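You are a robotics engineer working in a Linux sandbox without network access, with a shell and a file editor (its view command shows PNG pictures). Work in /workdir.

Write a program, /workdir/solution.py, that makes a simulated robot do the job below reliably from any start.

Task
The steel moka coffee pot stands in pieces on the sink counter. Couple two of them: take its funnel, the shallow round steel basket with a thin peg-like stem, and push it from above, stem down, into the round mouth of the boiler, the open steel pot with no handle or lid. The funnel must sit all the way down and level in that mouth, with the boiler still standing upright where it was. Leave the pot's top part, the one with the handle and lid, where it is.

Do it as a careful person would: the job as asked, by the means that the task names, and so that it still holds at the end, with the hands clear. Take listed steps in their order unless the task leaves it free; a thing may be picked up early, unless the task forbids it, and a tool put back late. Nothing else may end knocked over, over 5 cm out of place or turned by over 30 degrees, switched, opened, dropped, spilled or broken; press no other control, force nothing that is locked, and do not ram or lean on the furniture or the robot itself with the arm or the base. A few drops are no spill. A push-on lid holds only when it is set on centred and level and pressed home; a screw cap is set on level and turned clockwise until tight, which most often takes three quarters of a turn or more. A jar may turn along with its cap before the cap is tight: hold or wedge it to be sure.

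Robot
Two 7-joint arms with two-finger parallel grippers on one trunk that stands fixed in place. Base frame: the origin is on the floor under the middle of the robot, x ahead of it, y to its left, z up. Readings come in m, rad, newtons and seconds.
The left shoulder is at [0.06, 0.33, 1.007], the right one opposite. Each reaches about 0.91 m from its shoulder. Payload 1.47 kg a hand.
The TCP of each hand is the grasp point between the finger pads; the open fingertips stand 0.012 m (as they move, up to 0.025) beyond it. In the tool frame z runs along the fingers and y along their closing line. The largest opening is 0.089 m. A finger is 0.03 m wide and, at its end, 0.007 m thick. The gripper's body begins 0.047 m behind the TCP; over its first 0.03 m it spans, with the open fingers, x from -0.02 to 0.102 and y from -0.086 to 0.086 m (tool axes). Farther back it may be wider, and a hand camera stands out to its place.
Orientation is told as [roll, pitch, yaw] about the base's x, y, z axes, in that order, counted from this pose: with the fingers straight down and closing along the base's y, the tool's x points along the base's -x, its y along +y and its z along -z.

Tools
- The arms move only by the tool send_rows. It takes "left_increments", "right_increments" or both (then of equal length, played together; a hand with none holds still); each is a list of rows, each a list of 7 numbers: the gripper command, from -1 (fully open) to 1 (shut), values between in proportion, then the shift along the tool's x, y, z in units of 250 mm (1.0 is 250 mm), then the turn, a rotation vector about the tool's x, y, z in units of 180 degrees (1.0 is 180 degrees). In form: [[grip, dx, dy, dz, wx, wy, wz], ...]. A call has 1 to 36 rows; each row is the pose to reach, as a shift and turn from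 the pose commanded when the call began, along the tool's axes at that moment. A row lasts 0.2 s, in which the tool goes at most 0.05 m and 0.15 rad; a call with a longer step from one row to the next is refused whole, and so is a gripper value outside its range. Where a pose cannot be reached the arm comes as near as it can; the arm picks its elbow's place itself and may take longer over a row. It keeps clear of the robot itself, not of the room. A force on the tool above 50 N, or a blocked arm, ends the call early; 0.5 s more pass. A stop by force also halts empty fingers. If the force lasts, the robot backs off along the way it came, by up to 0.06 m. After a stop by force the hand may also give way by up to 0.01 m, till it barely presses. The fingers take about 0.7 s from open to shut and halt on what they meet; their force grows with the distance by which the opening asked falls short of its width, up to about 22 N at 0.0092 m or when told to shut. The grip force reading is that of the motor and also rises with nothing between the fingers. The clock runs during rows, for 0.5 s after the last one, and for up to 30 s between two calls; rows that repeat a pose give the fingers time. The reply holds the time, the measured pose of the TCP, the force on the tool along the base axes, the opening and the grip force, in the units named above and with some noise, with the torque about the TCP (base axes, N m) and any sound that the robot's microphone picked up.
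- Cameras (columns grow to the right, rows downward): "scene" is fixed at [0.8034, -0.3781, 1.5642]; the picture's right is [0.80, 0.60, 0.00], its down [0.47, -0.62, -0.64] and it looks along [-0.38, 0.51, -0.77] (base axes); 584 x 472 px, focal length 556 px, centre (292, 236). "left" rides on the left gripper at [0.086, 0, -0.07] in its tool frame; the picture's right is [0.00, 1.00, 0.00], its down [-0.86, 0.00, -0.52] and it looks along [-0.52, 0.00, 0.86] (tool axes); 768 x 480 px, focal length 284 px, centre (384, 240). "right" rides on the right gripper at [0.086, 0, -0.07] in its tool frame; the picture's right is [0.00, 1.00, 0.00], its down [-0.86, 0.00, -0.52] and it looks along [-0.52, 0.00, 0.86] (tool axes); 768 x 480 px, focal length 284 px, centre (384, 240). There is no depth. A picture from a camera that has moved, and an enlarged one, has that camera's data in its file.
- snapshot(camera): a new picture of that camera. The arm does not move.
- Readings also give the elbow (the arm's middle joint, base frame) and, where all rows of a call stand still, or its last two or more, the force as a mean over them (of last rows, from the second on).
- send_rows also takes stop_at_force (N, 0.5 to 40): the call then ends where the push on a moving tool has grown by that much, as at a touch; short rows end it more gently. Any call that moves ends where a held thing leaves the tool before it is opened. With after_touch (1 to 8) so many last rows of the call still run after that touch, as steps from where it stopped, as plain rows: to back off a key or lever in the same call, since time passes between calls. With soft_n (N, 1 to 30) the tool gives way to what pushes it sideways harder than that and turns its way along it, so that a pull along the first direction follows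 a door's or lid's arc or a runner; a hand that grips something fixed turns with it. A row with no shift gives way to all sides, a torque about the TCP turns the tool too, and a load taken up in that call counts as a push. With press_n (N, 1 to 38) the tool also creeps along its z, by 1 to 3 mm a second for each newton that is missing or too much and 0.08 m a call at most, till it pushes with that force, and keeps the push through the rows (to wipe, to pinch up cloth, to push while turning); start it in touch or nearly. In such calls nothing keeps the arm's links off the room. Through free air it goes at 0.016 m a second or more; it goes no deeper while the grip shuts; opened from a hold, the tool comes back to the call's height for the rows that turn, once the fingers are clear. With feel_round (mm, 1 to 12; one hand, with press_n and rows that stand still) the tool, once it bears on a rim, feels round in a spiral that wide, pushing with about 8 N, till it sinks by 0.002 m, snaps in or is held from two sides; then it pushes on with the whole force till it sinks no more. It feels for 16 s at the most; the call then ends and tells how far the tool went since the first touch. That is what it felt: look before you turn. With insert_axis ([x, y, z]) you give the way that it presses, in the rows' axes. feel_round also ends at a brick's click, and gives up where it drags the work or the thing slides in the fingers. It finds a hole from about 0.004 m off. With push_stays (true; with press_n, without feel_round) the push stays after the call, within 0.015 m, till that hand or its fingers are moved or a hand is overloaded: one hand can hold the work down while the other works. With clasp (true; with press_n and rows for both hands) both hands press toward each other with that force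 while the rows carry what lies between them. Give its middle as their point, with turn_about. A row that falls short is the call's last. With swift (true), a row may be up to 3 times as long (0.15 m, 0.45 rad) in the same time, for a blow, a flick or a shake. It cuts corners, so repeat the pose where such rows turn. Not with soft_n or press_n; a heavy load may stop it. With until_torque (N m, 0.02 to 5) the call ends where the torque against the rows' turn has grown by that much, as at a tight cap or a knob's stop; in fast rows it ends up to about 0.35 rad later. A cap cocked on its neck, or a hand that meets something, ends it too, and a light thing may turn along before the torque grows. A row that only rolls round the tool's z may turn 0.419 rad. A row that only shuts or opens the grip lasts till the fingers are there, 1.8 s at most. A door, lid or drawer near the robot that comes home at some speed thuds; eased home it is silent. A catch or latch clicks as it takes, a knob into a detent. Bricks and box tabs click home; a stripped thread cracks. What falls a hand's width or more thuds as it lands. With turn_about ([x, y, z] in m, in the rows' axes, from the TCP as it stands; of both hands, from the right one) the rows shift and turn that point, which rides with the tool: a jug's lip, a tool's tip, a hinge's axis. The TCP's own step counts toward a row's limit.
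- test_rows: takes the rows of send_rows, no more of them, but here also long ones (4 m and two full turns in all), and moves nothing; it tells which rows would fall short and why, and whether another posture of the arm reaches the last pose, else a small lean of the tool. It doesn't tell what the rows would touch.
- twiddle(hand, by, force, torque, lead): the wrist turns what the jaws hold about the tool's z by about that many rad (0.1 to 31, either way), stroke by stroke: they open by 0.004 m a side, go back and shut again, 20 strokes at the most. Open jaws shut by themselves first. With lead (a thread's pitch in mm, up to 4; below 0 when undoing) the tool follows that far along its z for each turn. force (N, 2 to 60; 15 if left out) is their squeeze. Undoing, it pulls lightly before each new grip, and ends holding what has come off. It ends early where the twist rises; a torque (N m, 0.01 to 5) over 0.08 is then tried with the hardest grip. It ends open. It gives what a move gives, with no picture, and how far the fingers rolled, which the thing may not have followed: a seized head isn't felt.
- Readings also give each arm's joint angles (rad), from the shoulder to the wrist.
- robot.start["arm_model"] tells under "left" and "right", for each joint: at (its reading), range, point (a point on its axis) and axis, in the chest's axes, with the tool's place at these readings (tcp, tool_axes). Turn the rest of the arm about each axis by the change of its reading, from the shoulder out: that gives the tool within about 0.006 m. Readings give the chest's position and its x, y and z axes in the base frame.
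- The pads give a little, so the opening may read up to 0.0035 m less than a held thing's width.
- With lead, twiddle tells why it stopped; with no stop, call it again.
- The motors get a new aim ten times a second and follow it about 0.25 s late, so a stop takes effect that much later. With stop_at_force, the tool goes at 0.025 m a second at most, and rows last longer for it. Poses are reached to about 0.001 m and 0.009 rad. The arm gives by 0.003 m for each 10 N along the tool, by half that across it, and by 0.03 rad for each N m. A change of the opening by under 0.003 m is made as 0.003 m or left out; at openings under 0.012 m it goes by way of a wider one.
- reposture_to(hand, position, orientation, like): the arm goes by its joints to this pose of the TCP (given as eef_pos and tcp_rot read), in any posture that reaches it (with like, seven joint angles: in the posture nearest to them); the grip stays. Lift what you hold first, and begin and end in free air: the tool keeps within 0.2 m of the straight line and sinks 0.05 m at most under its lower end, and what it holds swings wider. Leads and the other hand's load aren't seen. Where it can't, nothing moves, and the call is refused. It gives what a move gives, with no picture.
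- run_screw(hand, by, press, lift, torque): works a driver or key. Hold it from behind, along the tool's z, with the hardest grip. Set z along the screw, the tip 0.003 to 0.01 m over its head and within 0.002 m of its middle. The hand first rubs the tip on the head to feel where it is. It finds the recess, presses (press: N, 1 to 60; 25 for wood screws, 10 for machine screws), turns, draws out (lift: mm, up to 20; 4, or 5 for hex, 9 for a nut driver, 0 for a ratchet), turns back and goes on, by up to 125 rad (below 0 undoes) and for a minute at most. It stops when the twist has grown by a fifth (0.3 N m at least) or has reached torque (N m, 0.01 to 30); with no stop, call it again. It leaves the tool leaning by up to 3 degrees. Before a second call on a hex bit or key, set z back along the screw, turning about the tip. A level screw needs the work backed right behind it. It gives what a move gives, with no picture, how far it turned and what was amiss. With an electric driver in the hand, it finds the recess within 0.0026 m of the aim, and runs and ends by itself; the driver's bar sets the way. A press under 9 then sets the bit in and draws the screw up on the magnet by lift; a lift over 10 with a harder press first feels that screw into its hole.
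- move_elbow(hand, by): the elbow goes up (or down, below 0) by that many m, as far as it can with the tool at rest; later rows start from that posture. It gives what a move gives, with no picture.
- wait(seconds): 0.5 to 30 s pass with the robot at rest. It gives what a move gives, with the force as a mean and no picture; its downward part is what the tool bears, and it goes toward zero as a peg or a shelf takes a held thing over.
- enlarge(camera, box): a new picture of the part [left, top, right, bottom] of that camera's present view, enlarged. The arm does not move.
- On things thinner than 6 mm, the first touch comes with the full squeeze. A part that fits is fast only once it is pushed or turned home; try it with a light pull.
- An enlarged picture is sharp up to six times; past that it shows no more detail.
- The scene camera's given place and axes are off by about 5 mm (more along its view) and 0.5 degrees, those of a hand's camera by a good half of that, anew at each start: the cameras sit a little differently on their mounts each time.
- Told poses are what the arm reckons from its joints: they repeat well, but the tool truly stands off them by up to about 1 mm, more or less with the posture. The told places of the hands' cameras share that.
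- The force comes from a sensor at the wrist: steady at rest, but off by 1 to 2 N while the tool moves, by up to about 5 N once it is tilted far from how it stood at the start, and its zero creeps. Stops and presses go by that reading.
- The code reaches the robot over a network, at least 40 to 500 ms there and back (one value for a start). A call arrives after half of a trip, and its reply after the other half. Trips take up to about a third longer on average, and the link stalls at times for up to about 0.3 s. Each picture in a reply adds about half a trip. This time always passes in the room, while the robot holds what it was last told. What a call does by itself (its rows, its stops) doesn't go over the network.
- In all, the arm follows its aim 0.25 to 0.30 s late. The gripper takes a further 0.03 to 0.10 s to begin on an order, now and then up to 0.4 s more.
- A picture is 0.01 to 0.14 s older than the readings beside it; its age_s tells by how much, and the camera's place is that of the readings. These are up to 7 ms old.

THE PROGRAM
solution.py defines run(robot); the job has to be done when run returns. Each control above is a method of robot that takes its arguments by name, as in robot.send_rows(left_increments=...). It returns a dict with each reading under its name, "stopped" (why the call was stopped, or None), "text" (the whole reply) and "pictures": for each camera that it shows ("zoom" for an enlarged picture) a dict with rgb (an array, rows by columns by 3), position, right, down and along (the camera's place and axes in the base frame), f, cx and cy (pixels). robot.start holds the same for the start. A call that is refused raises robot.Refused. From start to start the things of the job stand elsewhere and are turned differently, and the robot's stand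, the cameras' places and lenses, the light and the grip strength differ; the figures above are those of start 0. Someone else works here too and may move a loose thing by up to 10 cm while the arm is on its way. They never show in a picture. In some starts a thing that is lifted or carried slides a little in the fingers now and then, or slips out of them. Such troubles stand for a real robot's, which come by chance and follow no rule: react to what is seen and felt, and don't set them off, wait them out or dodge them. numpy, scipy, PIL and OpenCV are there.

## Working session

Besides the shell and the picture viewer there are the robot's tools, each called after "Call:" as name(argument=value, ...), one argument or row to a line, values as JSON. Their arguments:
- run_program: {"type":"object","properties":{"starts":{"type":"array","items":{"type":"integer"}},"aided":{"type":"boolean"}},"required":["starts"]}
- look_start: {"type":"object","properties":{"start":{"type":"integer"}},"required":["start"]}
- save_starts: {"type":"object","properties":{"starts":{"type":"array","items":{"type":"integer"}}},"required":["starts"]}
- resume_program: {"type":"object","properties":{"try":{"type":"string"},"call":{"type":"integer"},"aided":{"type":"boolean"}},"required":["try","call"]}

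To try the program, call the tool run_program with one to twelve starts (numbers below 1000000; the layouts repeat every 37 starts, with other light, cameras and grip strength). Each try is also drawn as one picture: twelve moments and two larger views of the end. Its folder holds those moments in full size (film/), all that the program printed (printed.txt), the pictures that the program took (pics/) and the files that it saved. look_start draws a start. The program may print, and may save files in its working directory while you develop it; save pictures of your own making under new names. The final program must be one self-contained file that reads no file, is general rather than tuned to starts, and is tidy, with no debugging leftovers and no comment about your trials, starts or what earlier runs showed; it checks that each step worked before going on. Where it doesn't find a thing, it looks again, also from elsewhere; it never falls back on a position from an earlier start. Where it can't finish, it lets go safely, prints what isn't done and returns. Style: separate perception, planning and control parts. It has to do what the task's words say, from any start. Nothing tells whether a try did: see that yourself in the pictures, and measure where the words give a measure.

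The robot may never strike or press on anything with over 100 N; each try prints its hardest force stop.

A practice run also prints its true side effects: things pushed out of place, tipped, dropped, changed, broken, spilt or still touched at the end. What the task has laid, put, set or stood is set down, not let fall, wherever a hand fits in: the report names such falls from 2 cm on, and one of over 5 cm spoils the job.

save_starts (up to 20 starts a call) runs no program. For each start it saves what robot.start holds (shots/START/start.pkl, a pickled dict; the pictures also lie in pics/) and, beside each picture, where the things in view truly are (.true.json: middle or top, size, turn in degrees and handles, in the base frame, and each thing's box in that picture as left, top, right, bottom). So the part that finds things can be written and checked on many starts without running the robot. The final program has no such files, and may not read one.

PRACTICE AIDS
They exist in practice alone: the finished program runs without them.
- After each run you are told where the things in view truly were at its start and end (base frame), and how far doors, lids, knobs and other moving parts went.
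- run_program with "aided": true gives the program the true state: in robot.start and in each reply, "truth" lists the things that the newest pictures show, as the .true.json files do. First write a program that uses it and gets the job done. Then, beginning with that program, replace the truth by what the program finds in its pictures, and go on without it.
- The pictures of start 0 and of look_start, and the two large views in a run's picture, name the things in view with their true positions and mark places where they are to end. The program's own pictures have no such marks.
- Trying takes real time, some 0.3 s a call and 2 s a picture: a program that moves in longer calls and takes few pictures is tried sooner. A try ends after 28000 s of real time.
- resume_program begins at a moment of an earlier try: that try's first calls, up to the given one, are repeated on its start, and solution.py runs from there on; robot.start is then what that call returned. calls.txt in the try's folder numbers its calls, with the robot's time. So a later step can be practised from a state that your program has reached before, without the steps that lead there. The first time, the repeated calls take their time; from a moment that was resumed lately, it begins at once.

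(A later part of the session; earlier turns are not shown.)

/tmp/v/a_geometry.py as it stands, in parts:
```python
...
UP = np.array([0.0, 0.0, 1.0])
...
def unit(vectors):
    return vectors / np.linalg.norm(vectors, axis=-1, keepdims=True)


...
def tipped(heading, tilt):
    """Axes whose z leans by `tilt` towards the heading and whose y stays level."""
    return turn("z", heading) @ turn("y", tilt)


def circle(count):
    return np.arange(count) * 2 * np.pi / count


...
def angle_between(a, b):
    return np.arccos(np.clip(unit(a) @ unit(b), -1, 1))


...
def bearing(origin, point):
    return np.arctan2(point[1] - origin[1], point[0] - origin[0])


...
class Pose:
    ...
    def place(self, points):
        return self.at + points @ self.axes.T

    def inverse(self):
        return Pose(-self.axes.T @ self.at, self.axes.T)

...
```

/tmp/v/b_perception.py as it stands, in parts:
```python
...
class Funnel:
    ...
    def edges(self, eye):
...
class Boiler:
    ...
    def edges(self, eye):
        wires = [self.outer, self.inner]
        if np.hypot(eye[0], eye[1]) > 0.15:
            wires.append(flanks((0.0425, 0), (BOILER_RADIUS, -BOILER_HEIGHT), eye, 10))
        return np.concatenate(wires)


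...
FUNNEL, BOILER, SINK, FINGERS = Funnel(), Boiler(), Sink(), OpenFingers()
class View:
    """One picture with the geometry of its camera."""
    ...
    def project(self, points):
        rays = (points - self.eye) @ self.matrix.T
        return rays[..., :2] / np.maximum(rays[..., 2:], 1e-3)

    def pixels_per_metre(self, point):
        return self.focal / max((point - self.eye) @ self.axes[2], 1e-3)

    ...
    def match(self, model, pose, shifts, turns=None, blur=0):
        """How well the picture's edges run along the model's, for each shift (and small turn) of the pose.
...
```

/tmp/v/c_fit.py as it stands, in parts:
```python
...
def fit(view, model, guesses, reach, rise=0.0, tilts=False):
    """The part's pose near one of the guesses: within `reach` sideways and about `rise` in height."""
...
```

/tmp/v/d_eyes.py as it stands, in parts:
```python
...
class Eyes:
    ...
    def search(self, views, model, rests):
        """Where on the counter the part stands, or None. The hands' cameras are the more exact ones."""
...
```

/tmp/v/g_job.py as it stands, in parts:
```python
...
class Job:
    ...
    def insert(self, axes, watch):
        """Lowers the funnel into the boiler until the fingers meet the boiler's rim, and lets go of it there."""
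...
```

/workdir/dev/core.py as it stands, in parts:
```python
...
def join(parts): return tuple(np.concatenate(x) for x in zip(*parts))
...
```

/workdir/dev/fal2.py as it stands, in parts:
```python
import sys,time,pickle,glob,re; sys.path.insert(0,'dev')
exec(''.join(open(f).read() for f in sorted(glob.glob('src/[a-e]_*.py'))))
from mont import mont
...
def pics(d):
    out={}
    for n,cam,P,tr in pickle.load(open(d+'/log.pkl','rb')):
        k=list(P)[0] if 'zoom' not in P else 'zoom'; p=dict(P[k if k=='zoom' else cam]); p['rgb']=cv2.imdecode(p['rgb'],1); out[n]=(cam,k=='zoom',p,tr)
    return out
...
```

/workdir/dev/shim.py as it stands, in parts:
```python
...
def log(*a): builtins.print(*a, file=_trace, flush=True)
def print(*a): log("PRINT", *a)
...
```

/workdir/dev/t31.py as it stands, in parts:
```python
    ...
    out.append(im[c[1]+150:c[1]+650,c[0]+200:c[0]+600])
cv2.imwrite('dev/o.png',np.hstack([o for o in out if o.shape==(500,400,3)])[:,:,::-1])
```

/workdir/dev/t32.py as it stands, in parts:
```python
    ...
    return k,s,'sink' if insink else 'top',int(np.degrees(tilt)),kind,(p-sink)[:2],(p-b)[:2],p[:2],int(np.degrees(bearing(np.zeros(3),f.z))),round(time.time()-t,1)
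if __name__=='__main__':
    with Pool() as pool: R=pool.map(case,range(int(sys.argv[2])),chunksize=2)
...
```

```bash
cd /workdir; python dev/s2.py 038 | sed 's/ @[^ ]* / /g; s/-direct/d/g'; python dev/s6.py 038
```

```text
start154 t=1127.6 ld a35 h-15 l35 s0 t0 | INJ |0.39/0.65* ld a35 h100 l-33 s14 t70 | !the funnel is not seen in the boiler. |0.4/0.41/0.66* !the funnel is not seen in the boiler. |0.54/0.39/0.72* !the funnel is not seen in the boiler. |0.46*/0.35/0.75* !the funnel is not seen in the boiler. |0.43*/0.34/0.57 !the funnel is not seen in the boiler. |0.4/0.42/0.77* !the funnel is not seen in the boiler. |0.57/0.41/0.75* !the funnel is not seen in the boiler. |0.45*/0.34/0.72* !the funnel is not seen in the boiler. |0.4/0.33/0.74* !the funnel is not seen in the boiler. |0.42/0.44/0.67* !the funnel is not seen in the boiler. |0.57*/0.39/0.74* !the funnel is not seen in the boiler. |0.47*/0.34/0.74* !the funnel is not seen in the boiler. |0.41/0.34/0.7* !the funnel is not seen in the boiler. | !Not done: the funnel is not seated in the boiler, as several attempts did not get it there. |FAIL 0.641, -0.188, 0.9 t19 dz2 dx6
start157 t=740.2 ld a35 h-15 l35 s0 t0 | INJ |0.37/0.75* l-basket a100 h39 l34 s13 t65 | SLIP |0.34/0.66* l-basket a105 h35 l40 s0 t65 |0.35/0.67* l-basket a95 h28 l30 s13 t65 |0.33/0.6*/0.44 l-basket a100 h36 l35 s0 t65 | SLIP |0.34/0.74* l-basket a85 h36 l20 s13 t65 |0.7* ld a35 h152 l-29 s0 t65 | !the left hand fell short of its aim. |0.75* ld a44 h145 l-19 s13 t65 |OK t0 dz2 dx1
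start180 t=478.7 ld a44 h-15 l45 s0 t0 | SLIP |0.65* ld a44 h-36 l45 s0 t0 | INJ |0.3/0.89* l-stem a-145 h-1 l35 s0 t180 |0.75* ld a35 h-131 l-29 s0 t65 | SLIP |0.34/0.77* ld a35 h-55 l-35 s-14 t73 | SLIP |0.32/0.73* ld a35 h-84 l-36 s-14 t73 |FAIL 0.659, -0.185, 0.899 t1 dz1 dx6
start187 t=249.1 rd a35 h29 l35 s0 t0 | SLIP |0.71* rd a35 h58 l34 s1 t0 | INJ |0.58*/0.37/0.4 rd a35 h-114 l-28 s0 t64 |OK t0 dz2 dx1
start188 t=906.1 rd a35 h29 l35 s0 t0 | SLIP |0.77* rd a35 h7 l35 s-1 t0 | SLIP |0.77* ld a35 h-33 l33 s0 t0 | INJ |0.42/0.73* ld a44 h47 l-18 s13 t64 | SLIP |0.36/0.6* l-pinch a45 h-71 l26 s-26 t65 |0.68* rd a35 h148 l-30 s0 t65 | !the funnel does not go into the boiler. |0.47/0.43/0.33/0.49/0.39/0.32/0.43/0.39/0.48 r-stem a125 h1 l35 s-14 t19 | !the funnel is not where it was expected. |0.5/0.38/0.32/0.46/0.42/0.36/0.49/0.36/0.35 !Not done: the funnel is not seated in the boiler, as the funnel was not found. |FAIL 0.612, -0.165, 0.897 t19 dz2 dx7
start217 t=534.2 ld a44 h-15 l45 s0 t0 | INJ |0.35/0.74* ld a35 h152 l-30 s0 t65 | !the left hand fell short of its aim. |0.32/0.72* ld a54 h152 l-9 s0 t65 | !the left hand fell short of its aim. |0.4/0.82* ld a44 h145 l-18 s13 t65 | SLIP |0.35/0.77* l-basket a100 h9 l36 s0 t64 |0.72* ld a35 h159 l-29 s0 t65 |OK t2 dz2 dx3
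038_start154 l a35 h100 l-33 w 0.0664 before [4, 1, 22] t0 kick [-16, -18] t19 end [-1, -6] t19 pt3 tcp-f [-3, 2, 46]
038_start157 l a44 h145 l-19 w 0.0664 before [1, 0, 24] t1 kick [0, 0] t0 end [1, 0] t0 pt0 tcp-f [-5, 2, 45]
038_start180 l a35 h-84 l-36 w 0.0673 before [4, 1, 23] t1 kick [2, -2] t2 end [6, -2] t1 pt3 tcp-f [-2, 1, 44]
038_start187 r a35 h-114 l-28 w 0.0663 before [-1, 0, 23] t0 kick [1, -1] t0 end [0, -1] t0 pt0 tcp-f [1, 0, 47]
038_start188 r a35 h148 l-30 w 0.0663 before [-6, 2, 29] t14 kick [4, 5] t19 end [-2, 7] t19 pt0 tcp-f [15, 5, 46]
038_start217 l a35 h159 l-29 w 0.0699 before [2, 1, 25] t0 kick [2, 0] t2 end [3, 0] t2 pt2 tcp-f [-2, 2, 44]
```

```bash
cd /workdir && echo "== 154"; awk '/^PLAN/{n++} n==2' runs/038_start154/trace.txt | sed -n '1,/not seen in the boiler/p' | tail -24 | cut -c1-190; echo "== 188"; grep -n "does not go into" runs/038_start188/trace.txt; n=$(grep -n "does not go into" runs/038_start188/trace.txt | cut -d: -f1); sed -n "$((n-32)),$((n+16))p" runs/038_start188/trace.txt | cut -c1-170
```

```text
== 154
    57 see right boiler 0.58 [ 0.6659 -0.1564  0.9303] tilt 0.0 err [ 10.9  13.6 -11.7]
    59 see scene boiler 0.63 [ 0.66   -0.1785  0.9318] tilt 0.0 err [  5.   -8.5 -10.2]
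60 t=109.3 l 19 [0.769  0.3559 0.9804] F [-0.1, 0.0, -0.6] w 0.0888 0.1 f[0.808, 0.323, 0.741] t70 p[0.655, -0.17, 0.897] t2  
61 t=114.4 l 22 [0.7692 0.3569 0.8718] F [-0.5, 0.0, -0.4] w 0.0888 0.0 f[0.808, 0.323, 0.741] t70 p[0.655, -0.17, 0.897] t2  
    62 see left funnel 0.81 [0.796  0.3623 0.7566] tilt 69.6 err [0.5 0.9 0.6]
63 t=118.8 l 16 [0.7834 0.3602 0.8061] F [0.0, -0.4, -0.1] w 0.0888 0.1 f[0.808, 0.323, 0.741] t70 p[0.655, -0.17, 0.897] t2  
    64 see left funnel 0.88 [0.7961 0.3616 0.7568] tilt 68.8 err [0.4 0.5 0.2]
65 t=122.8 l 14 [0.7956 0.3616 0.7579] F [-0.1, -0.2, -0.3] w 0.0888 0.0 f[0.808, 0.323, 0.741] t70 p[0.655, -0.17, 0.897] t2  
66 t=124.6 l 1 [0.7956 0.3619 0.7581] F [-0.1, -0.2, 1.6] w 0.0685 27.5 f[0.809, 0.323, 0.741] t70 p[0.655, -0.17, 0.897] t2  
67 t=128.0 l 10 [0.7655 0.3563 0.9786] F [0.1, -0.4, -0.6] w 0.0664 24.0 f[0.779, 0.318, 0.957] t67 p[0.655, -0.17, 0.897] t2  
    68 see left funnel 0.72 [0.7673 0.356  0.975 ] tilt 65.8 err [0.  0.5 0.4]
69 t=133.8 l 19 [ 0.6565 -0.1678  1.0658] F [-0.2, -0.3, -0.1] w 0.0664 24.1 f[0.659, -0.171, 1.019] t2 p[0.655, -0.17, 0.897] t2  
    70 see left funnel 0.72 [ 0.6586 -0.1702  1.0632] tilt 2.0 err [-0.2 -0.7  0.3]
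    72 see right boiler 0.57 [ 0.6657 -0.1564  0.9303] tilt 0.0 err [ 10.7  13.6 -11.7]
73 t=140.5 l 20 [ 0.6548 -0.1677  0.9733] F [-0.1, -0.3, -0.4] w 0.0664 23.1 f[0.658, -0.169, 0.927] t0 p[0.655, -0.17, 0.897] t2  
    74 see left funnel 0.8 [ 0.6569 -0.1698  0.9707] tilt 0.2 err [ 0.  -0.8  0.7]
75 t=143.0 l 9 [ 0.6556 -0.1671  0.966 ] F [0.6, 0.6, -0.2] w 0.0664 23.8 f[0.658, -0.169, 0.92] t0 p[0.654, -0.17, 0.897] t2 stopped in row 6 (left hand): the force on the tool changed by a
76 t=144.0 l 1 [ 0.6545 -0.168   0.9664] F [0.1, 0.3, -1.8] w 0.0664 23.7 f[0.657, -0.17, 0.92] t0 p[0.653, -0.171, 0.898] t3  
    77 see left funnel 0.79 [ 0.6565 -0.1703  0.9638] tilt 0.6 err [-0.1 -0.1  0.8]
78 t=145.8 l 1 [ 0.6546 -0.1681  0.9679] F [0.2, -0.3, -0.3] w 0.0888 0.0 f[0.641, -0.188, 0.9] t19 p[0.642, -0.182, 0.898] t3  
79 t=147.3 l 3 [ 0.6563 -0.17    1.0174] F [-0.2, -0.5, 0.1] w 0.0888 0.0 f[0.641, -0.188, 0.9] t19 p[0.642, -0.182, 0.898] t3  
    80 see left boiler 0.9 [ 0.6436 -0.1813  0.9415] tilt 0.0 err [ 1.6  0.7 -1.5]
    80 see left funnel 0.67 [ 0.6484 -0.1778  0.9415] tilt 1.8 err [ 8.8 10.3 -1.5]
PRINT Looking again, as the funnel is not seen in the boiler.
== 188
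204:PRINT Looking again, as the funnel does not go into the boiler.
187 t=366.0 r 4 [ 0.3603 -0.4999  1.2006] F [-1.1, -0.6, -0.9] w 0.0887 0.1 f[0.697, -0.049, 0.874] t65 p[0.614, -0.172, 0.895] t0  
FALLEN 0.68 [ 0.6637 -0.0291  0.8909] tilt 66 err 0
PLAN right direct w 0.069 alpha 35 head 148 lean -30 slant 0 tests 1 at [0.62 0.02 0.89] f[0.697, -0.049, 0.874] t65
190 t=392.6 l 11 [0.3597 0.4992 1.1996] F [0.3, 0.3, 0.2] w 0.0887 0.1 f[0.697, -0.049, 0.874] t65 p[0.614, -0.172, 0.895] t0  
190 t=392.6 r 11 [ 0.6148 -0.1722  1.0586] F [-1.0, -0.7, 0.3] w 0.0887 0.1 f[0.697, -0.049, 0.874] t65 p[0.614, -0.172, 0.895] t0  
    192 see right boiler 0.98 [ 0.6137 -0.1725  0.94  ] tilt 0.0 err [-0.3 -0.5  0. ]
    194 see left boiler 0.78 [ 0.6165 -0.172   0.9382] tilt 0.0 err [ 2.5  0.  -1.8]
    196 see scene boiler 0.75 [ 0.6059 -0.169   0.9481] tilt 0.0 err [-8.1  3.   8.1]
197 t=399.8 r 19 [ 0.6637 -0.0293  1.0135] F [-1.9, -0.6, 0.7] w 0.0887 0.1 f[0.697, -0.049, 0.874] t65 p[0.614, -0.172, 0.895] t0  
198 t=400.7 r 1 [ 0.6626 -0.029   1.0107] F [-1.9, -0.2, 0.4] w 0.0887 0.0 f[0.697, -0.049, 0.874] t65 p[0.614, -0.172, 0.895] t0  
    199 see right funnel 0.81 [ 0.664  -0.0307  0.8929] tilt 64.7 err [ 1.  -0.5  0.5]
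200 t=406.6 r 23 [ 0.6631 -0.0309  0.9435] F [-2.0, -0.3, 0.6] w 0.0887 0.0 f[0.697, -0.049, 0.874] t65 p[0.614, -0.172, 0.895] t0  
    201 see right funnel 0.88 [ 0.6641 -0.0304  0.893 ] tilt 64.6 err [ 1.  -0.4  0.5]
202 t=410.3 r 12 [ 0.6639 -0.0301  0.8939] F [-1.7, -0.4, 0.3] w 0.0887 0.0 f[0.697, -0.049, 0.874] t65 p[0.614, -0.172, 0.895] t0  
203 t=412.0 r 1 [ 0.6639 -0.0297  0.8941] F [-1.4, -0.2, 0.6] w 0.0669 20.0 f[0.7, -0.051, 0.875] t63 p[0.614, -0.172, 0.895] t0  
204 t=413.9 r 6 [ 0.6622 -0.0312  1.014 ] F [-1.6, -0.2, 0.1] w 0.0669 19.8 f[0.699, -0.052, 0.995] t63 p[0.614, -0.172, 0.895] t0  
    205 see right funnel 0.56 [ 0.6851 -0.0444  1.0048] tilt 62.3 err [ 19.2 -11.2 -10.1]
206 t=419.2 r 19 [ 0.6177 -0.1708  1.0877] F [-1.9, -0.3, 0.1] w 0.0669 18.9 f[0.616, -0.172, 1.041] t2 p[0.614, -0.172, 0.895] t0  
    207 see right funnel 0.59 [ 0.6142 -0.1726  1.0553] tilt 1.7 err [  0.2   0.2 -27.7]
    209 see left boiler 0.78 [ 0.6165 -0.1721  0.9382] tilt 0.0 err [ 2.5 -0.1 -1.8]
210 t=426.0 r 23 [ 0.6176 -0.1703  0.9803] F [-1.5, -0.8, 0.0] w 0.0663 19.2 f[0.616, -0.172, 0.933] t3 p[0.614, -0.172, 0.895] t0  
    211 see right funnel 0.55 [ 0.6133 -0.1716  0.9463] tilt 3.4 err [ -0.4  -0.7 -29.6]
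212 t=427.8 r 2 [ 0.6194 -0.1724  0.9816] F [-1.1, -0.5, 0.0] w 0.0663 19.7 f[0.615, -0.172, 0.934] t1 p[0.614, -0.172, 0.895] t0  
    213 see right funnel 0.56 [ 0.6146 -0.1746  0.9527] tilt 9.7 err [  4.5   3.9 -23.7]
214 t=429.9 r 4 [ 0.6223 -0.1662  0.9763] F [-1.2, -0.4, 0.2] w 0.0663 19.2 f[0.613, -0.172, 0.93] t9 p[0.614, -0.172, 0.895] t0  
    215 see right funnel 0.52 [ 0.6152 -0.171   0.9505] tilt 4.1 err [  4.9  -0.4 -22.4]
216 t=431.7 r 2 [ 0.6219 -0.169   0.9736] F [-1.0, -0.5, 0.4] w 0.0663 18.9 f[0.609, -0.174, 0.928] t12 p[0.614, -0.172, 0.895] t0  
    217 see right funnel 0.52 [ 0.6124 -0.1723  0.9466] tilt 3.3 err [  2.4  -0.5 -24.3]
218 t=433.6 r 2 [ 0.6231 -0.1708  0.9747] F [-1.6, -0.7, 0.2] w 0.0663 19.5 f[0.613, -0.173, 0.928] t7 p[0.614, -0.172, 0.895] t0  
    219 see right funnel 0.52 [ 0.615  -0.1739  0.9499] tilt 7.3 err [  6.3   2.4 -20.8]
220 t=435.4 r 2 [ 0.624  -0.1671  0.9725] F [-0.7, -0.2, 0.4] w 0.0663 19.2 f[0.609, -0.173, 0.927] t14 p[0.614, -0.172, 0.895] t0  
    221 see right funnel 0.51 [ 0.6136 -0.1695  0.9492] tilt 2.0 err [  5.3   2.2 -20.8]
PRINT Looking again, as the funnel does not go into the boiler.
222 t=436.9 r 1 [ 0.6242 -0.1672  0.9726] F [-0.7, -0.4, 0.4] w 0.0663 19.1 f[0.609, -0.173, 0.927] t14 p[0.614, -0.172, 0.895] t0  
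223 t=438.4 r 4 [ 0.6228 -0.1649  1.0599] F [-0.7, -0.6, 0.3] w 0.0663 19.8 f[0.608, -0.17, 1.014] t14 p[0.614, -0.172, 0.895] t0  
    226 see left boiler 0.82 [ 0.6165 -0.1723  0.938 ] tilt 0.0 err [ 2.5 -0.3 -2. ]
    227 see scene boiler 0.71 [ 0.6059 -0.1682  0.9472] tilt 0.0 err [-8.1  3.8  7.2]
228 t=445.5 r 1 [ 0.6231 -0.165   1.0596] F [-0.7, -0.4, 0.3] w 0.0663 19.5 f[0.608, -0.171, 1.014] t14 p[0.614, -0.172, 0.895] t0  
229 t=453.4 r 36 [ 0.6235 -0.165   0.9877] F [-0.4, -0.3, 0.3] w 0.0663 19.6 f[0.609, -0.17, 0.942] t14 p[0.614, -0.172, 0.895] t0  
230 t=456.5 r 36 [ 0.6233 -0.1646  0.9696] F [-1.0, -0.7, 0.9] w 0.0663 19.4 f[0.608, -0.17, 0.924] t14 p[0.614, -0.172, 0.895] t0 stopped in row 11 (right hand): the for
231 t=457.6 r 1 [ 0.6233 -0.1645  0.9698] F [-1.0, 0.0, 0.8] w 0.0887 0.1 f[0.612, -0.165, 0.897] t19 p[0.614, -0.172, 0.895] t0  
232 t=459.4 r 5 [ 0.6214 -0.163   1.0599] F [-0.6, -0.3, 0.4] w 0.0887 0.2 f[0.612, -0.165, 0.897] t19 p[0.614, -0.172, 0.895] t0  
233 t=460.3 r 1 [ 0.6214 -0.1625  1.0602] F [-0.6, -0.2, 0.5] w 0.0887 0.1 f[0.612, -0.165, 0.897] t19 p[0.614, -0.172, 0.895] t0  
234 t=463.4 l 12 [0.4198 0.2495 1.1802] F [-0.1, 0.3, 0.1] w 0.0887 0.1 f[0.612, -0.165, 0.897] t19 p[0.614, -0.172, 0.895] t0  
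234 t=463.4 r 12 [ 0.4203 -0.2503  1.1793] F [-1.8, -0.3, -0.5] w 0.0887 0.0 f[0.612, -0.165, 0.897] t19 p[0.614, -0.172, 0.895] t0  
    238 see left boiler 0.82 [ 0.6154 -0.1726  0.9376] tilt 0.0 err [ 1.4 -0.6 -2.4]
    239 see right boiler 0.81 [ 0.6149 -0.1725  0.9371] tilt 0.0 err [ 0.9 -0.5 -2.9]
    240 see scene boiler 0.82 [ 0.606  -0.1674  0.9465] tilt 0.0 err [-8.   4.6  6.5]
241 t=470.9 l 10 [ 0.5584 -0.0944  1.1205] F [-0.1, 0.1, 0.3] w 0.0887 0.0 f[0.612, -0.165, 0.897] t19 p[0.614, -0.172, 0.895] t0  
```

```bash
cd /workdir && for s in 217 157; do echo "== $s"; grep -B5 "fell short" runs/038_start$s/trace.txt | cut -c1-200; done; echo "== slips"; for s in 187 188 180; do grep -B3 -m1 "PRINT.*left the tool" runs/038_start$s/trace.txt | cut -c1-190; done; echo "== same lift in run 035"; grep -B3 -m1 "INJECTED" runs/035_start187/trace.txt >/dev/null; awk '/^PLAN/{n++} n==1' runs/035_start187/trace.txt | grep ' r ' | sed -n '4,9p' | cut -c1-150
```

```text
== 217
53 t=112.2 r 17 [ 0.3608 -0.5005  1.2   ] F [-0.8, 0.0, 0.5] w 0.0888 0.1 f[0.79, 0.348, 0.738] t65 p[0.655, -0.182, 0.897] t2  
    55 see left boiler 0.96 [ 0.6569 -0.1821  0.9427] tilt 0.0 err [ 1.9 -0.1  0.7]
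    57 see right boiler 0.62 [ 0.6538 -0.1815  0.9398] tilt 0.0 err [-1.2  0.5 -2.2]
    59 see scene boiler 0.63 [ 0.663  -0.1772  0.9331] tilt 0.0 err [ 8.   4.8 -8.9]
60 t=121.7 l 23 [0.732  0.2354 0.9979] F [0.1, -0.1, -0.3] w 0.0888 0.1 f[0.79, 0.348, 0.738] t65 p[0.655, -0.182, 0.897] t2  REACH
PRINT Looking again, as the left hand fell short of its aim.
--
83 t=186.0 r 18 [ 0.3597 -0.5009  1.1998] F [-0.7, 0.1, 0.7] w 0.0888 0.0 f[0.79, 0.348, 0.738] t65 p[0.655, -0.182, 0.897] t2  
    85 see left boiler 0.97 [ 0.6573 -0.1822  0.9427] tilt 0.0 err [ 2.3 -0.2  0.7]
    87 see right boiler 0.66 [ 0.6533 -0.1818  0.9401] tilt 0.0 err [-1.7  0.2 -1.9]
    89 see scene boiler 0.61 [ 0.6622 -0.1782  0.9358] tilt 0.0 err [ 7.2  3.8 -6.2]
90 t=195.2 l 23 [0.7382 0.2561 0.9972] F [0.2, -0.1, -0.4] w 0.0888 0.1 f[0.79, 0.348, 0.738] t65 p[0.655, -0.182, 0.897] t2  REACH
PRINT Looking again, as the left hand fell short of its aim.
== 157
238 t=631.8 r 10 [ 0.36   -0.4997  1.1996] F [-0.1, 0.4, -0.7] w 0.0888 0.0 f[0.8, 0.064, 0.874] t65 p[0.725, -0.094, 0.895] t0  
    240 see left boiler 0.99 [ 0.725  -0.0939  0.9397] tilt 0.0 err [-0.   0.1 -0.3]
    242 see right boiler 0.82 [ 0.7279 -0.0957  0.9371] tilt 0.0 err [ 2.9 -1.7 -2.9]
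    244 see scene boiler 0.79 [ 0.7219 -0.0875  0.9317] tilt 0.0 err [-3.1  6.5 -8.3]
245 t=640.1 l 24 [0.7617 0.0651 1.0164] F [-0.1, -0.3, 0.6] w 0.0888 0.0 f[0.8, 0.064, 0.874] t65 p[0.725, -0.094, 0.895] t0  REACH
PRINT Looking again, as the left hand fell short of its aim.
== slips
24 t=35.1 r 12 [0.7263 0.0809 0.938 ] F [-0.1, 0.3, -0.5] w 0.0888 0.1 f[0.727, 0.081, 0.893] t0 p[0.764, -0.222, 0.895] t0  
25 t=37.1 r 1 [0.7262 0.0808 0.938 ] F [-0.3, 0.2, -0.4] w 0.0669 27.9 f[0.728, 0.082, 0.893] t1 p[0.764, -0.222, 0.895] t0  
26 t=39.2 r 6 [0.726  0.0804 1.0529] F [-0.2, -0.2, -0.2] w 0.0 22.0 f[0.726, 0.081, 0.893] t0 p[0.764, -0.222, 0.895] t0 stopped in row 5 (right hand): the held thing left the tool; the com
PRINT Looking again, as a move was stopped: stopped in row 5 (right hand): the held thing left the tool; the commanded pose is now the measured one.
25 t=31.1 r 12 [ 0.6762 -0.0138  0.9368] F [-0.8, -0.2, -0.8] w 0.0887 0.1 f[0.677, -0.013, 0.893] t0 p[0.614, -0.172, 0.895] t0  
26 t=33.0 r 1 [ 0.6762 -0.0136  0.937 ] F [-0.8, -0.3, -0.8] w 0.0716 19.7 f[0.677, -0.013, 0.893] t0 p[0.614, -0.172, 0.895] t0  
27 t=34.9 r 6 [ 0.6763 -0.014   1.0533] F [-0.9, -0.8, -0.6] w 0.0 15.6 f[0.678, -0.017, 0.893] t1 p[0.614, -0.172, 0.895] t0 stopped in row 5 (right hand): the held thing left the tool; the
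PRINT Looking again, as a move was stopped: stopped in row 5 (right hand): the held thing left the tool; the commanded pose is now the measured one.
25 t=32.7 l 12 [0.8462 0.098  0.9351] F [-1.3, -0.6, 0.7] w 0.0887 0.0 f[0.851, 0.096, 0.893] t0 p[0.655, -0.182, 0.897] t2  
26 t=34.6 l 1 [0.8464 0.0979 0.9363] F [-1.4, -0.5, 0.8] w 0.0712 27.8 f[0.851, 0.097, 0.893] t1 p[0.655, -0.182, 0.897] t2  
27 t=36.6 l 6 [0.8467 0.0977 1.0556] F [-1.0, -0.7, 0.8] w 0.0 21.4 f[0.85, 0.095, 0.893] t0 p[0.655, -0.182, 0.897] t2 stopped in row 6 (left hand): the held thing left the tool; the comman
PRINT Looking again, as a move was stopped: stopped in row 6 (left hand): the held thing left the tool; the commanded pose is now the measured one.
== same lift in run 035
22 t=28.5 r 15 [0.727  0.0805 0.9864] F [-0.2, 0.1, -0.1] w 0.0888 0.1 f[0.727, 0.081, 0.893] t0 p[0.764, -0.222, 0.895] t0  
24 t=32.4 r 12 [0.7267 0.0808 0.9382] F [-0.3, 0.4, 0.0] w 0.0888 0.1 f[0.727, 0.081, 0.893] t0 p[0.764, -0.222, 0.895] t0  
25 t=34.3 r 1 [0.7267 0.0808 0.9389] F [-0.3, 0.3, 0.0] w 0.0669 27.1 f[0.729, 0.082, 0.893] t0 p[0.764, -0.222, 0.895] t0  
26 t=36.3 r 6 [0.7267 0.0806 1.0575] F [-0.1, 0.2, -0.4] w 0.0669 27.5 f[0.728, 0.082, 1.012] t0 p[0.764, -0.222, 0.895] t0  
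27 t=38.6 r 3 [0.7268 0.0809 0.9895] F [-0.2, 0.1, -0.6] w 0.0669 27.6 f[0.729, 0.089, 0.945] t9 p[0.764, -0.222, 0.895] t0  
28 t=40.8 r 1 [0.727  0.0809 0.9892] F [-0.1, 0.0, -0.6] w 0.0888 0.0 f[0.721, 0.094, 0.874] t64 p[0.764, -0.222, 0.895] t0  
```

```bash
cd /workdir
cat > dev/t35.py <<'E'
import sys,time,pickle,glob,re; sys.path.insert(0,'dev')
exec(''.join(open(f).read() for f in sorted(glob.glob('src/[a-e]_*.py'))))
np.set_printoptions(suppress=True, precision=4, linewidth=200)
_L={}
def load(d):
    if d not in _L: _L.clear(); _L[d]={n:(cam,p,tr) for n,cam,p,tr in pickle.load(open(d+'/log.pkl','rb'))}
    return _L[d]
def view(d,n,err=np.zeros(3)):
    cam,pics,tr=load(d)[n]; p=dict(pics.get(cam) or pics['zoom']); p['rgb']=cv2.imdecode(p['rgb'],1); v=View(cam,p,err); v.rgb=p['rgb']; return v,tr
def crop(v,at,half=.065,size=420,poses=()):
    c=v.project(at); h=half*v.pixels_per_metre(at); k=size/2/h
    M=np.array([[k,0,size/2-k*c[0]],[0,k,size/2-k*c[1]]]); im=cv2.warpAffine(v.rgb,M,(size,size),flags=cv2.INTER_CUBIC)
    for model,pose,col in poses:
        for q in v.project(pose.place(model.edges(pose.inverse().place(v.eye))[:,0])): cv2.circle(im,tuple((M@[*q,1]).round().astype(int)),1,col,-1)
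    return im
if __name__=='__main__':
    ims=[]
    for d,n,at in (('runs/038_start188',205,[.664,-.031,1.013]),('runs/038_start188',207,[.616,-.172,1.084]),('runs/038_start188',211,[.616,-.172,.976]),('runs/038_start154',80,[.644,-.181,.94])):
        v,tr=view(d,n); ims.append(crop(v,np.array(at)))
    cv2.imwrite('dev/o.png',np.hstack(ims)[:,:,::-1])
E
python dev/t35.py
```

```text
(no output)
```

View /workdir/dev/o.png

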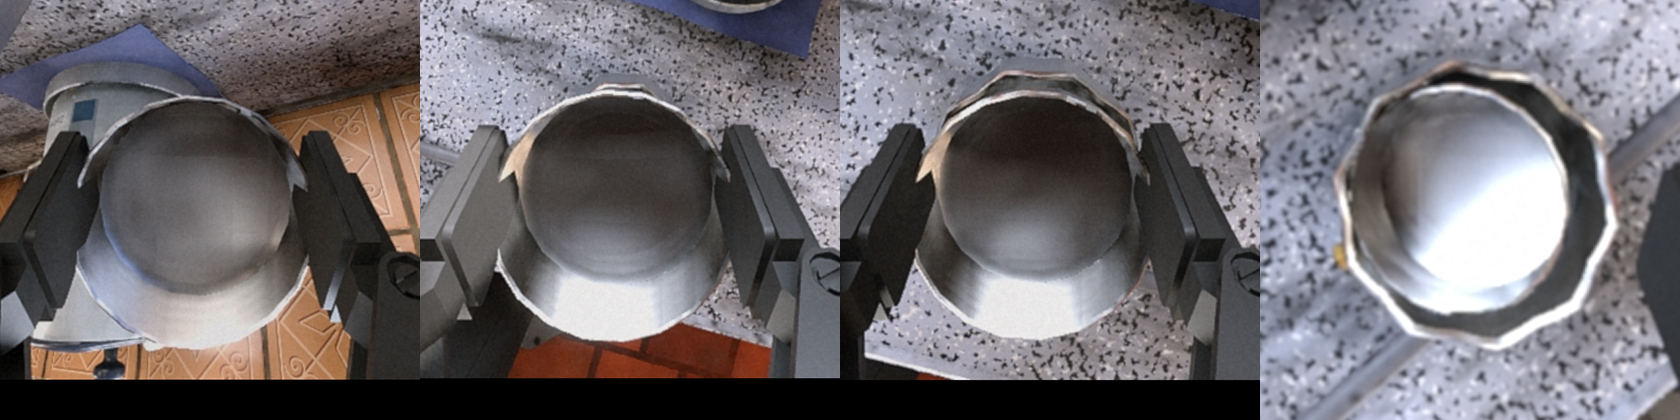

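```bash
cd /workdir && cat > dev/t36.py <<'E'
exec(open('dev/t35.py').read().split("if __name__")[0])
d='runs/038_start188'; ims=[]
for n,rim in ((205,[.664,-.031,1.0145]),(207,[.6145,-.1725,1.084]),(211,[.614,-.172,.976])):
    v,tr=view(d,n); c=np.array(tr['f']['centre']); z=unit(np.array(rim)-c)
    true=Pose(c+.043*z,tipped(bearing(np.zeros(3),z),angle_between(z,UP)))
    out=[]
    for slide in (0,.01,.02):
        s=fit(v,FUNNEL,[Pose(true.at-slide*true.z,true.axes)],.006,.004,True)
        out.append(s); print(n,slide,round(s.score,3),'along',round((true.at-s.pose.at)@true.z*1e3,1),'tilt diff',round(np.degrees(angle_between(true.z,s.pose.z)),1))
    ims.append(crop(v,true.at,poses=[(FUNNEL,out[0].pose,(0,255,0)),(FUNNEL,out[2].pose,(255,0,0))],size=520))
cv2.imwrite('dev/o.png',np.hstack(ims)[:,:,::-1])
E
python dev/t36.py; python - <<'E'
import glob,re,numpy as np
# held-fit scores and touch heights over aided runs
S=[];T=[]
for d in sorted(glob.glob('/workdir/runs/0[23]*_start*')):
    if not 23<=int(d.split('/')[-1][:3])<=38: continue
    try: L=open(d+'/trace.txt').read().split('\n')
    except: continue
    w=0;bz=None
    for i,l in enumerate(L):
        m=re.match(r'\d+ t=\S+ (.) (\d+) \[(.*?)\] F (\[.*?\]) w (\S+)',l)
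        if m:
            w=float(m[5]); at=np.array(m[3].split(),float)
            if .06<w<.075 and 'force on the tool changed' in l or (.06<w<.075 and 'stopped in row' in l and 'left the' not in l):
                if .955<at[2]<.975 and bz: T.append((d[-3:],w,round((at[2]-bz)*1e3,1),re.search(r'p\[.*?\] t(\d+)',l)[1]))
        m=re.search(r'see \w+ boiler (\S+) \[(.*?)\]',l)
        if m and float(m[1])>.88 and ' t=' in L[i-1]: bz=float(m[2].split()[2])
        m=re.search(r'see \w+ funnel (\S+) .* err \[(.*?)\]',l)
        if m and .06<w<.075: S.append((float(m[1]),np.abs(np.array(m[2].split(),float)).max(),d[-3:]))
good=np.array([s[0] for s in S if s[1]<4]); print('held true scores',len(good),np.percentile(good,[0,2,10,50,100])); print('bad',[s for s in S if s[1]>=4])
for name,sel in (('flats',[t[2] for t in T if t[1]<.068]),('corners',[t[2] for t in T if t[1]>=.068])): print(name,len(sel),np.percentile(sel,[0,10,50,90,100]))
E
```

```text
205 0 0.716 along -8.9 tilt diff 0.8
205 0.01 0.716 along -8.9 tilt diff 0.9
205 0.02 0.52 along 16.1 tilt diff 2.9
207 0 0.71 along -9.2 tilt diff 1.4
207 0.01 0.584 along 17.1 tilt diff 5.2
207 0.02 0.576 along 18.9 tilt diff 1.3
211 0 0.748 along -8.7 tilt diff 1.4
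211 0.01 0.531 along 21.6 tilt diff 2.0
211 0.02 0.534 along 21.2 tilt diff 0.9
held true scores 197 [0.58 0.66 0.71 0.8  0.98]
bad [(0.52, np.float64(20.1), '139'), (0.49, np.float64(28.7), '139'), (0.54, np.float64(27.4), '139'), (0.52, np.float64(25.3), '139'), (0.57, np.float64(25.3), '139'), (0.52, np.float64(25.4), '139'), (0.56, np.float64(25.4), '139'), (0.55, np.float64(25.9), '139'), (0.55, np.float64(25.6), '139'), (0.81, np.float64(4.4), '150'), (0.8, np.float64(5.3), '150'), (0.77, np.float64(5.9), '150'), (0.56, np.float64(19.2), '188'), (0.59, np.float64(27.7), '188'), (0.55, np.float64(29.6), '188'), (0.56, np.float64(23.7), '188'), (0.52, np.float64(22.4), '188'), (0.52, np.float64(24.3), '188'), (0.52, np.float64(20.8), '188'), (0.51, np.float64(20.8), '188')]
flats 20 [20.5  22.65 23.7  24.32 29.6 ]
corners 29 [21.4  22.98 23.6  24.78 32.  ]
```

View /workdir/dev/o.png

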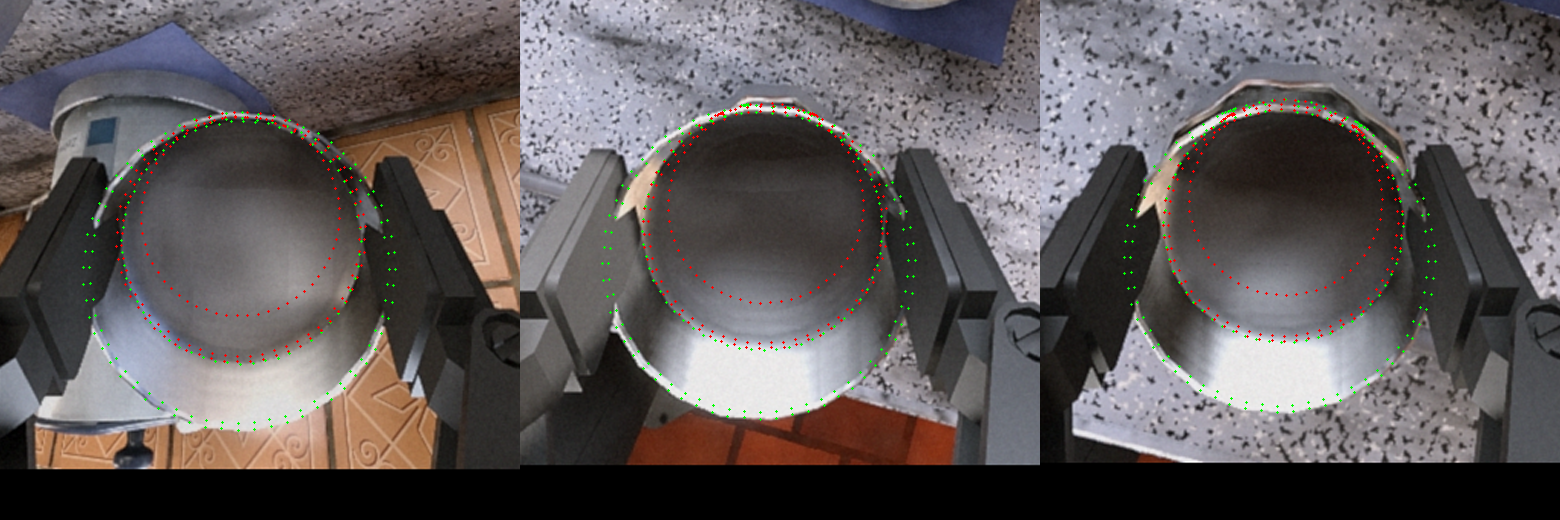

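```bash
cd /workdir; ls; ls src dev; wc -l src/*; cat dev/build.sh
```

```text
__pycache__
a.txt
b.txt
dev
m.png
out
pics
runs
shots
solution.py
src
start0
dev:
build.sh
c139.pkl
core.py
data.py
e1.py
e2.py
e3.py
e4.py
e5.py
ends.py
ends032.png
fal.py
fal2.py
final_v4.py
fing.py
layouts.py
lib0.py
list.py
meas.py
mkset.py
mont.py
o.png
o2.png
p1.py
p2.py
patch.py
resume.py
s1.py
s2.py
s3.py
s4.py
s5.py
s6.py
set20.pkl
shim.py
src_v1
src_v2
src_v3
src_v4
sub.py
t1.py
t10.py
t11.py
t12.py
t13.py
t14.py
t2.py
t20.py
t21.py
t22.py
t23.py
t24.py
t25.py
t3.py
t30.py
t31.py
t32.py
t33.py
t34.py
t35.py
t36.py
t4.py
t5.py
t6.py
t7.py
t8.py
t9.py
t9p.py
tilts.py
v1.py
v2.py
v3.py
x1.py
x10.py
x11.py
x12.py
x2.py
x3.py
x4.py
x5.py
x6.py
x7.py
x8.py
x9.py

src:
a_geometry.py
b_perception.py
c_fit.py
d_eyes.py
e_planning.py
f_control.py
g_job.py
  142 src/a_geometry.py
  186 src/b_perception.py
   46 src/c_fit.py
  104 src/d_eyes.py
  279 src/e_planning.py
   86 src/f_control.py
  256 src/g_job.py
 1099 total
#!/bin/bash
# build.sh            -> final program;  build.sh dev [extra.py] -> with logging shim
cd /workdir; cat src/*.py > solution.py
if [ "$1" = dev ]; then [ -n "$2" ] && cat $2 >> solution.py; cat dev/shim.py >> solution.py; fi
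python -m py_compile solution.py && wc -l solution.py
```

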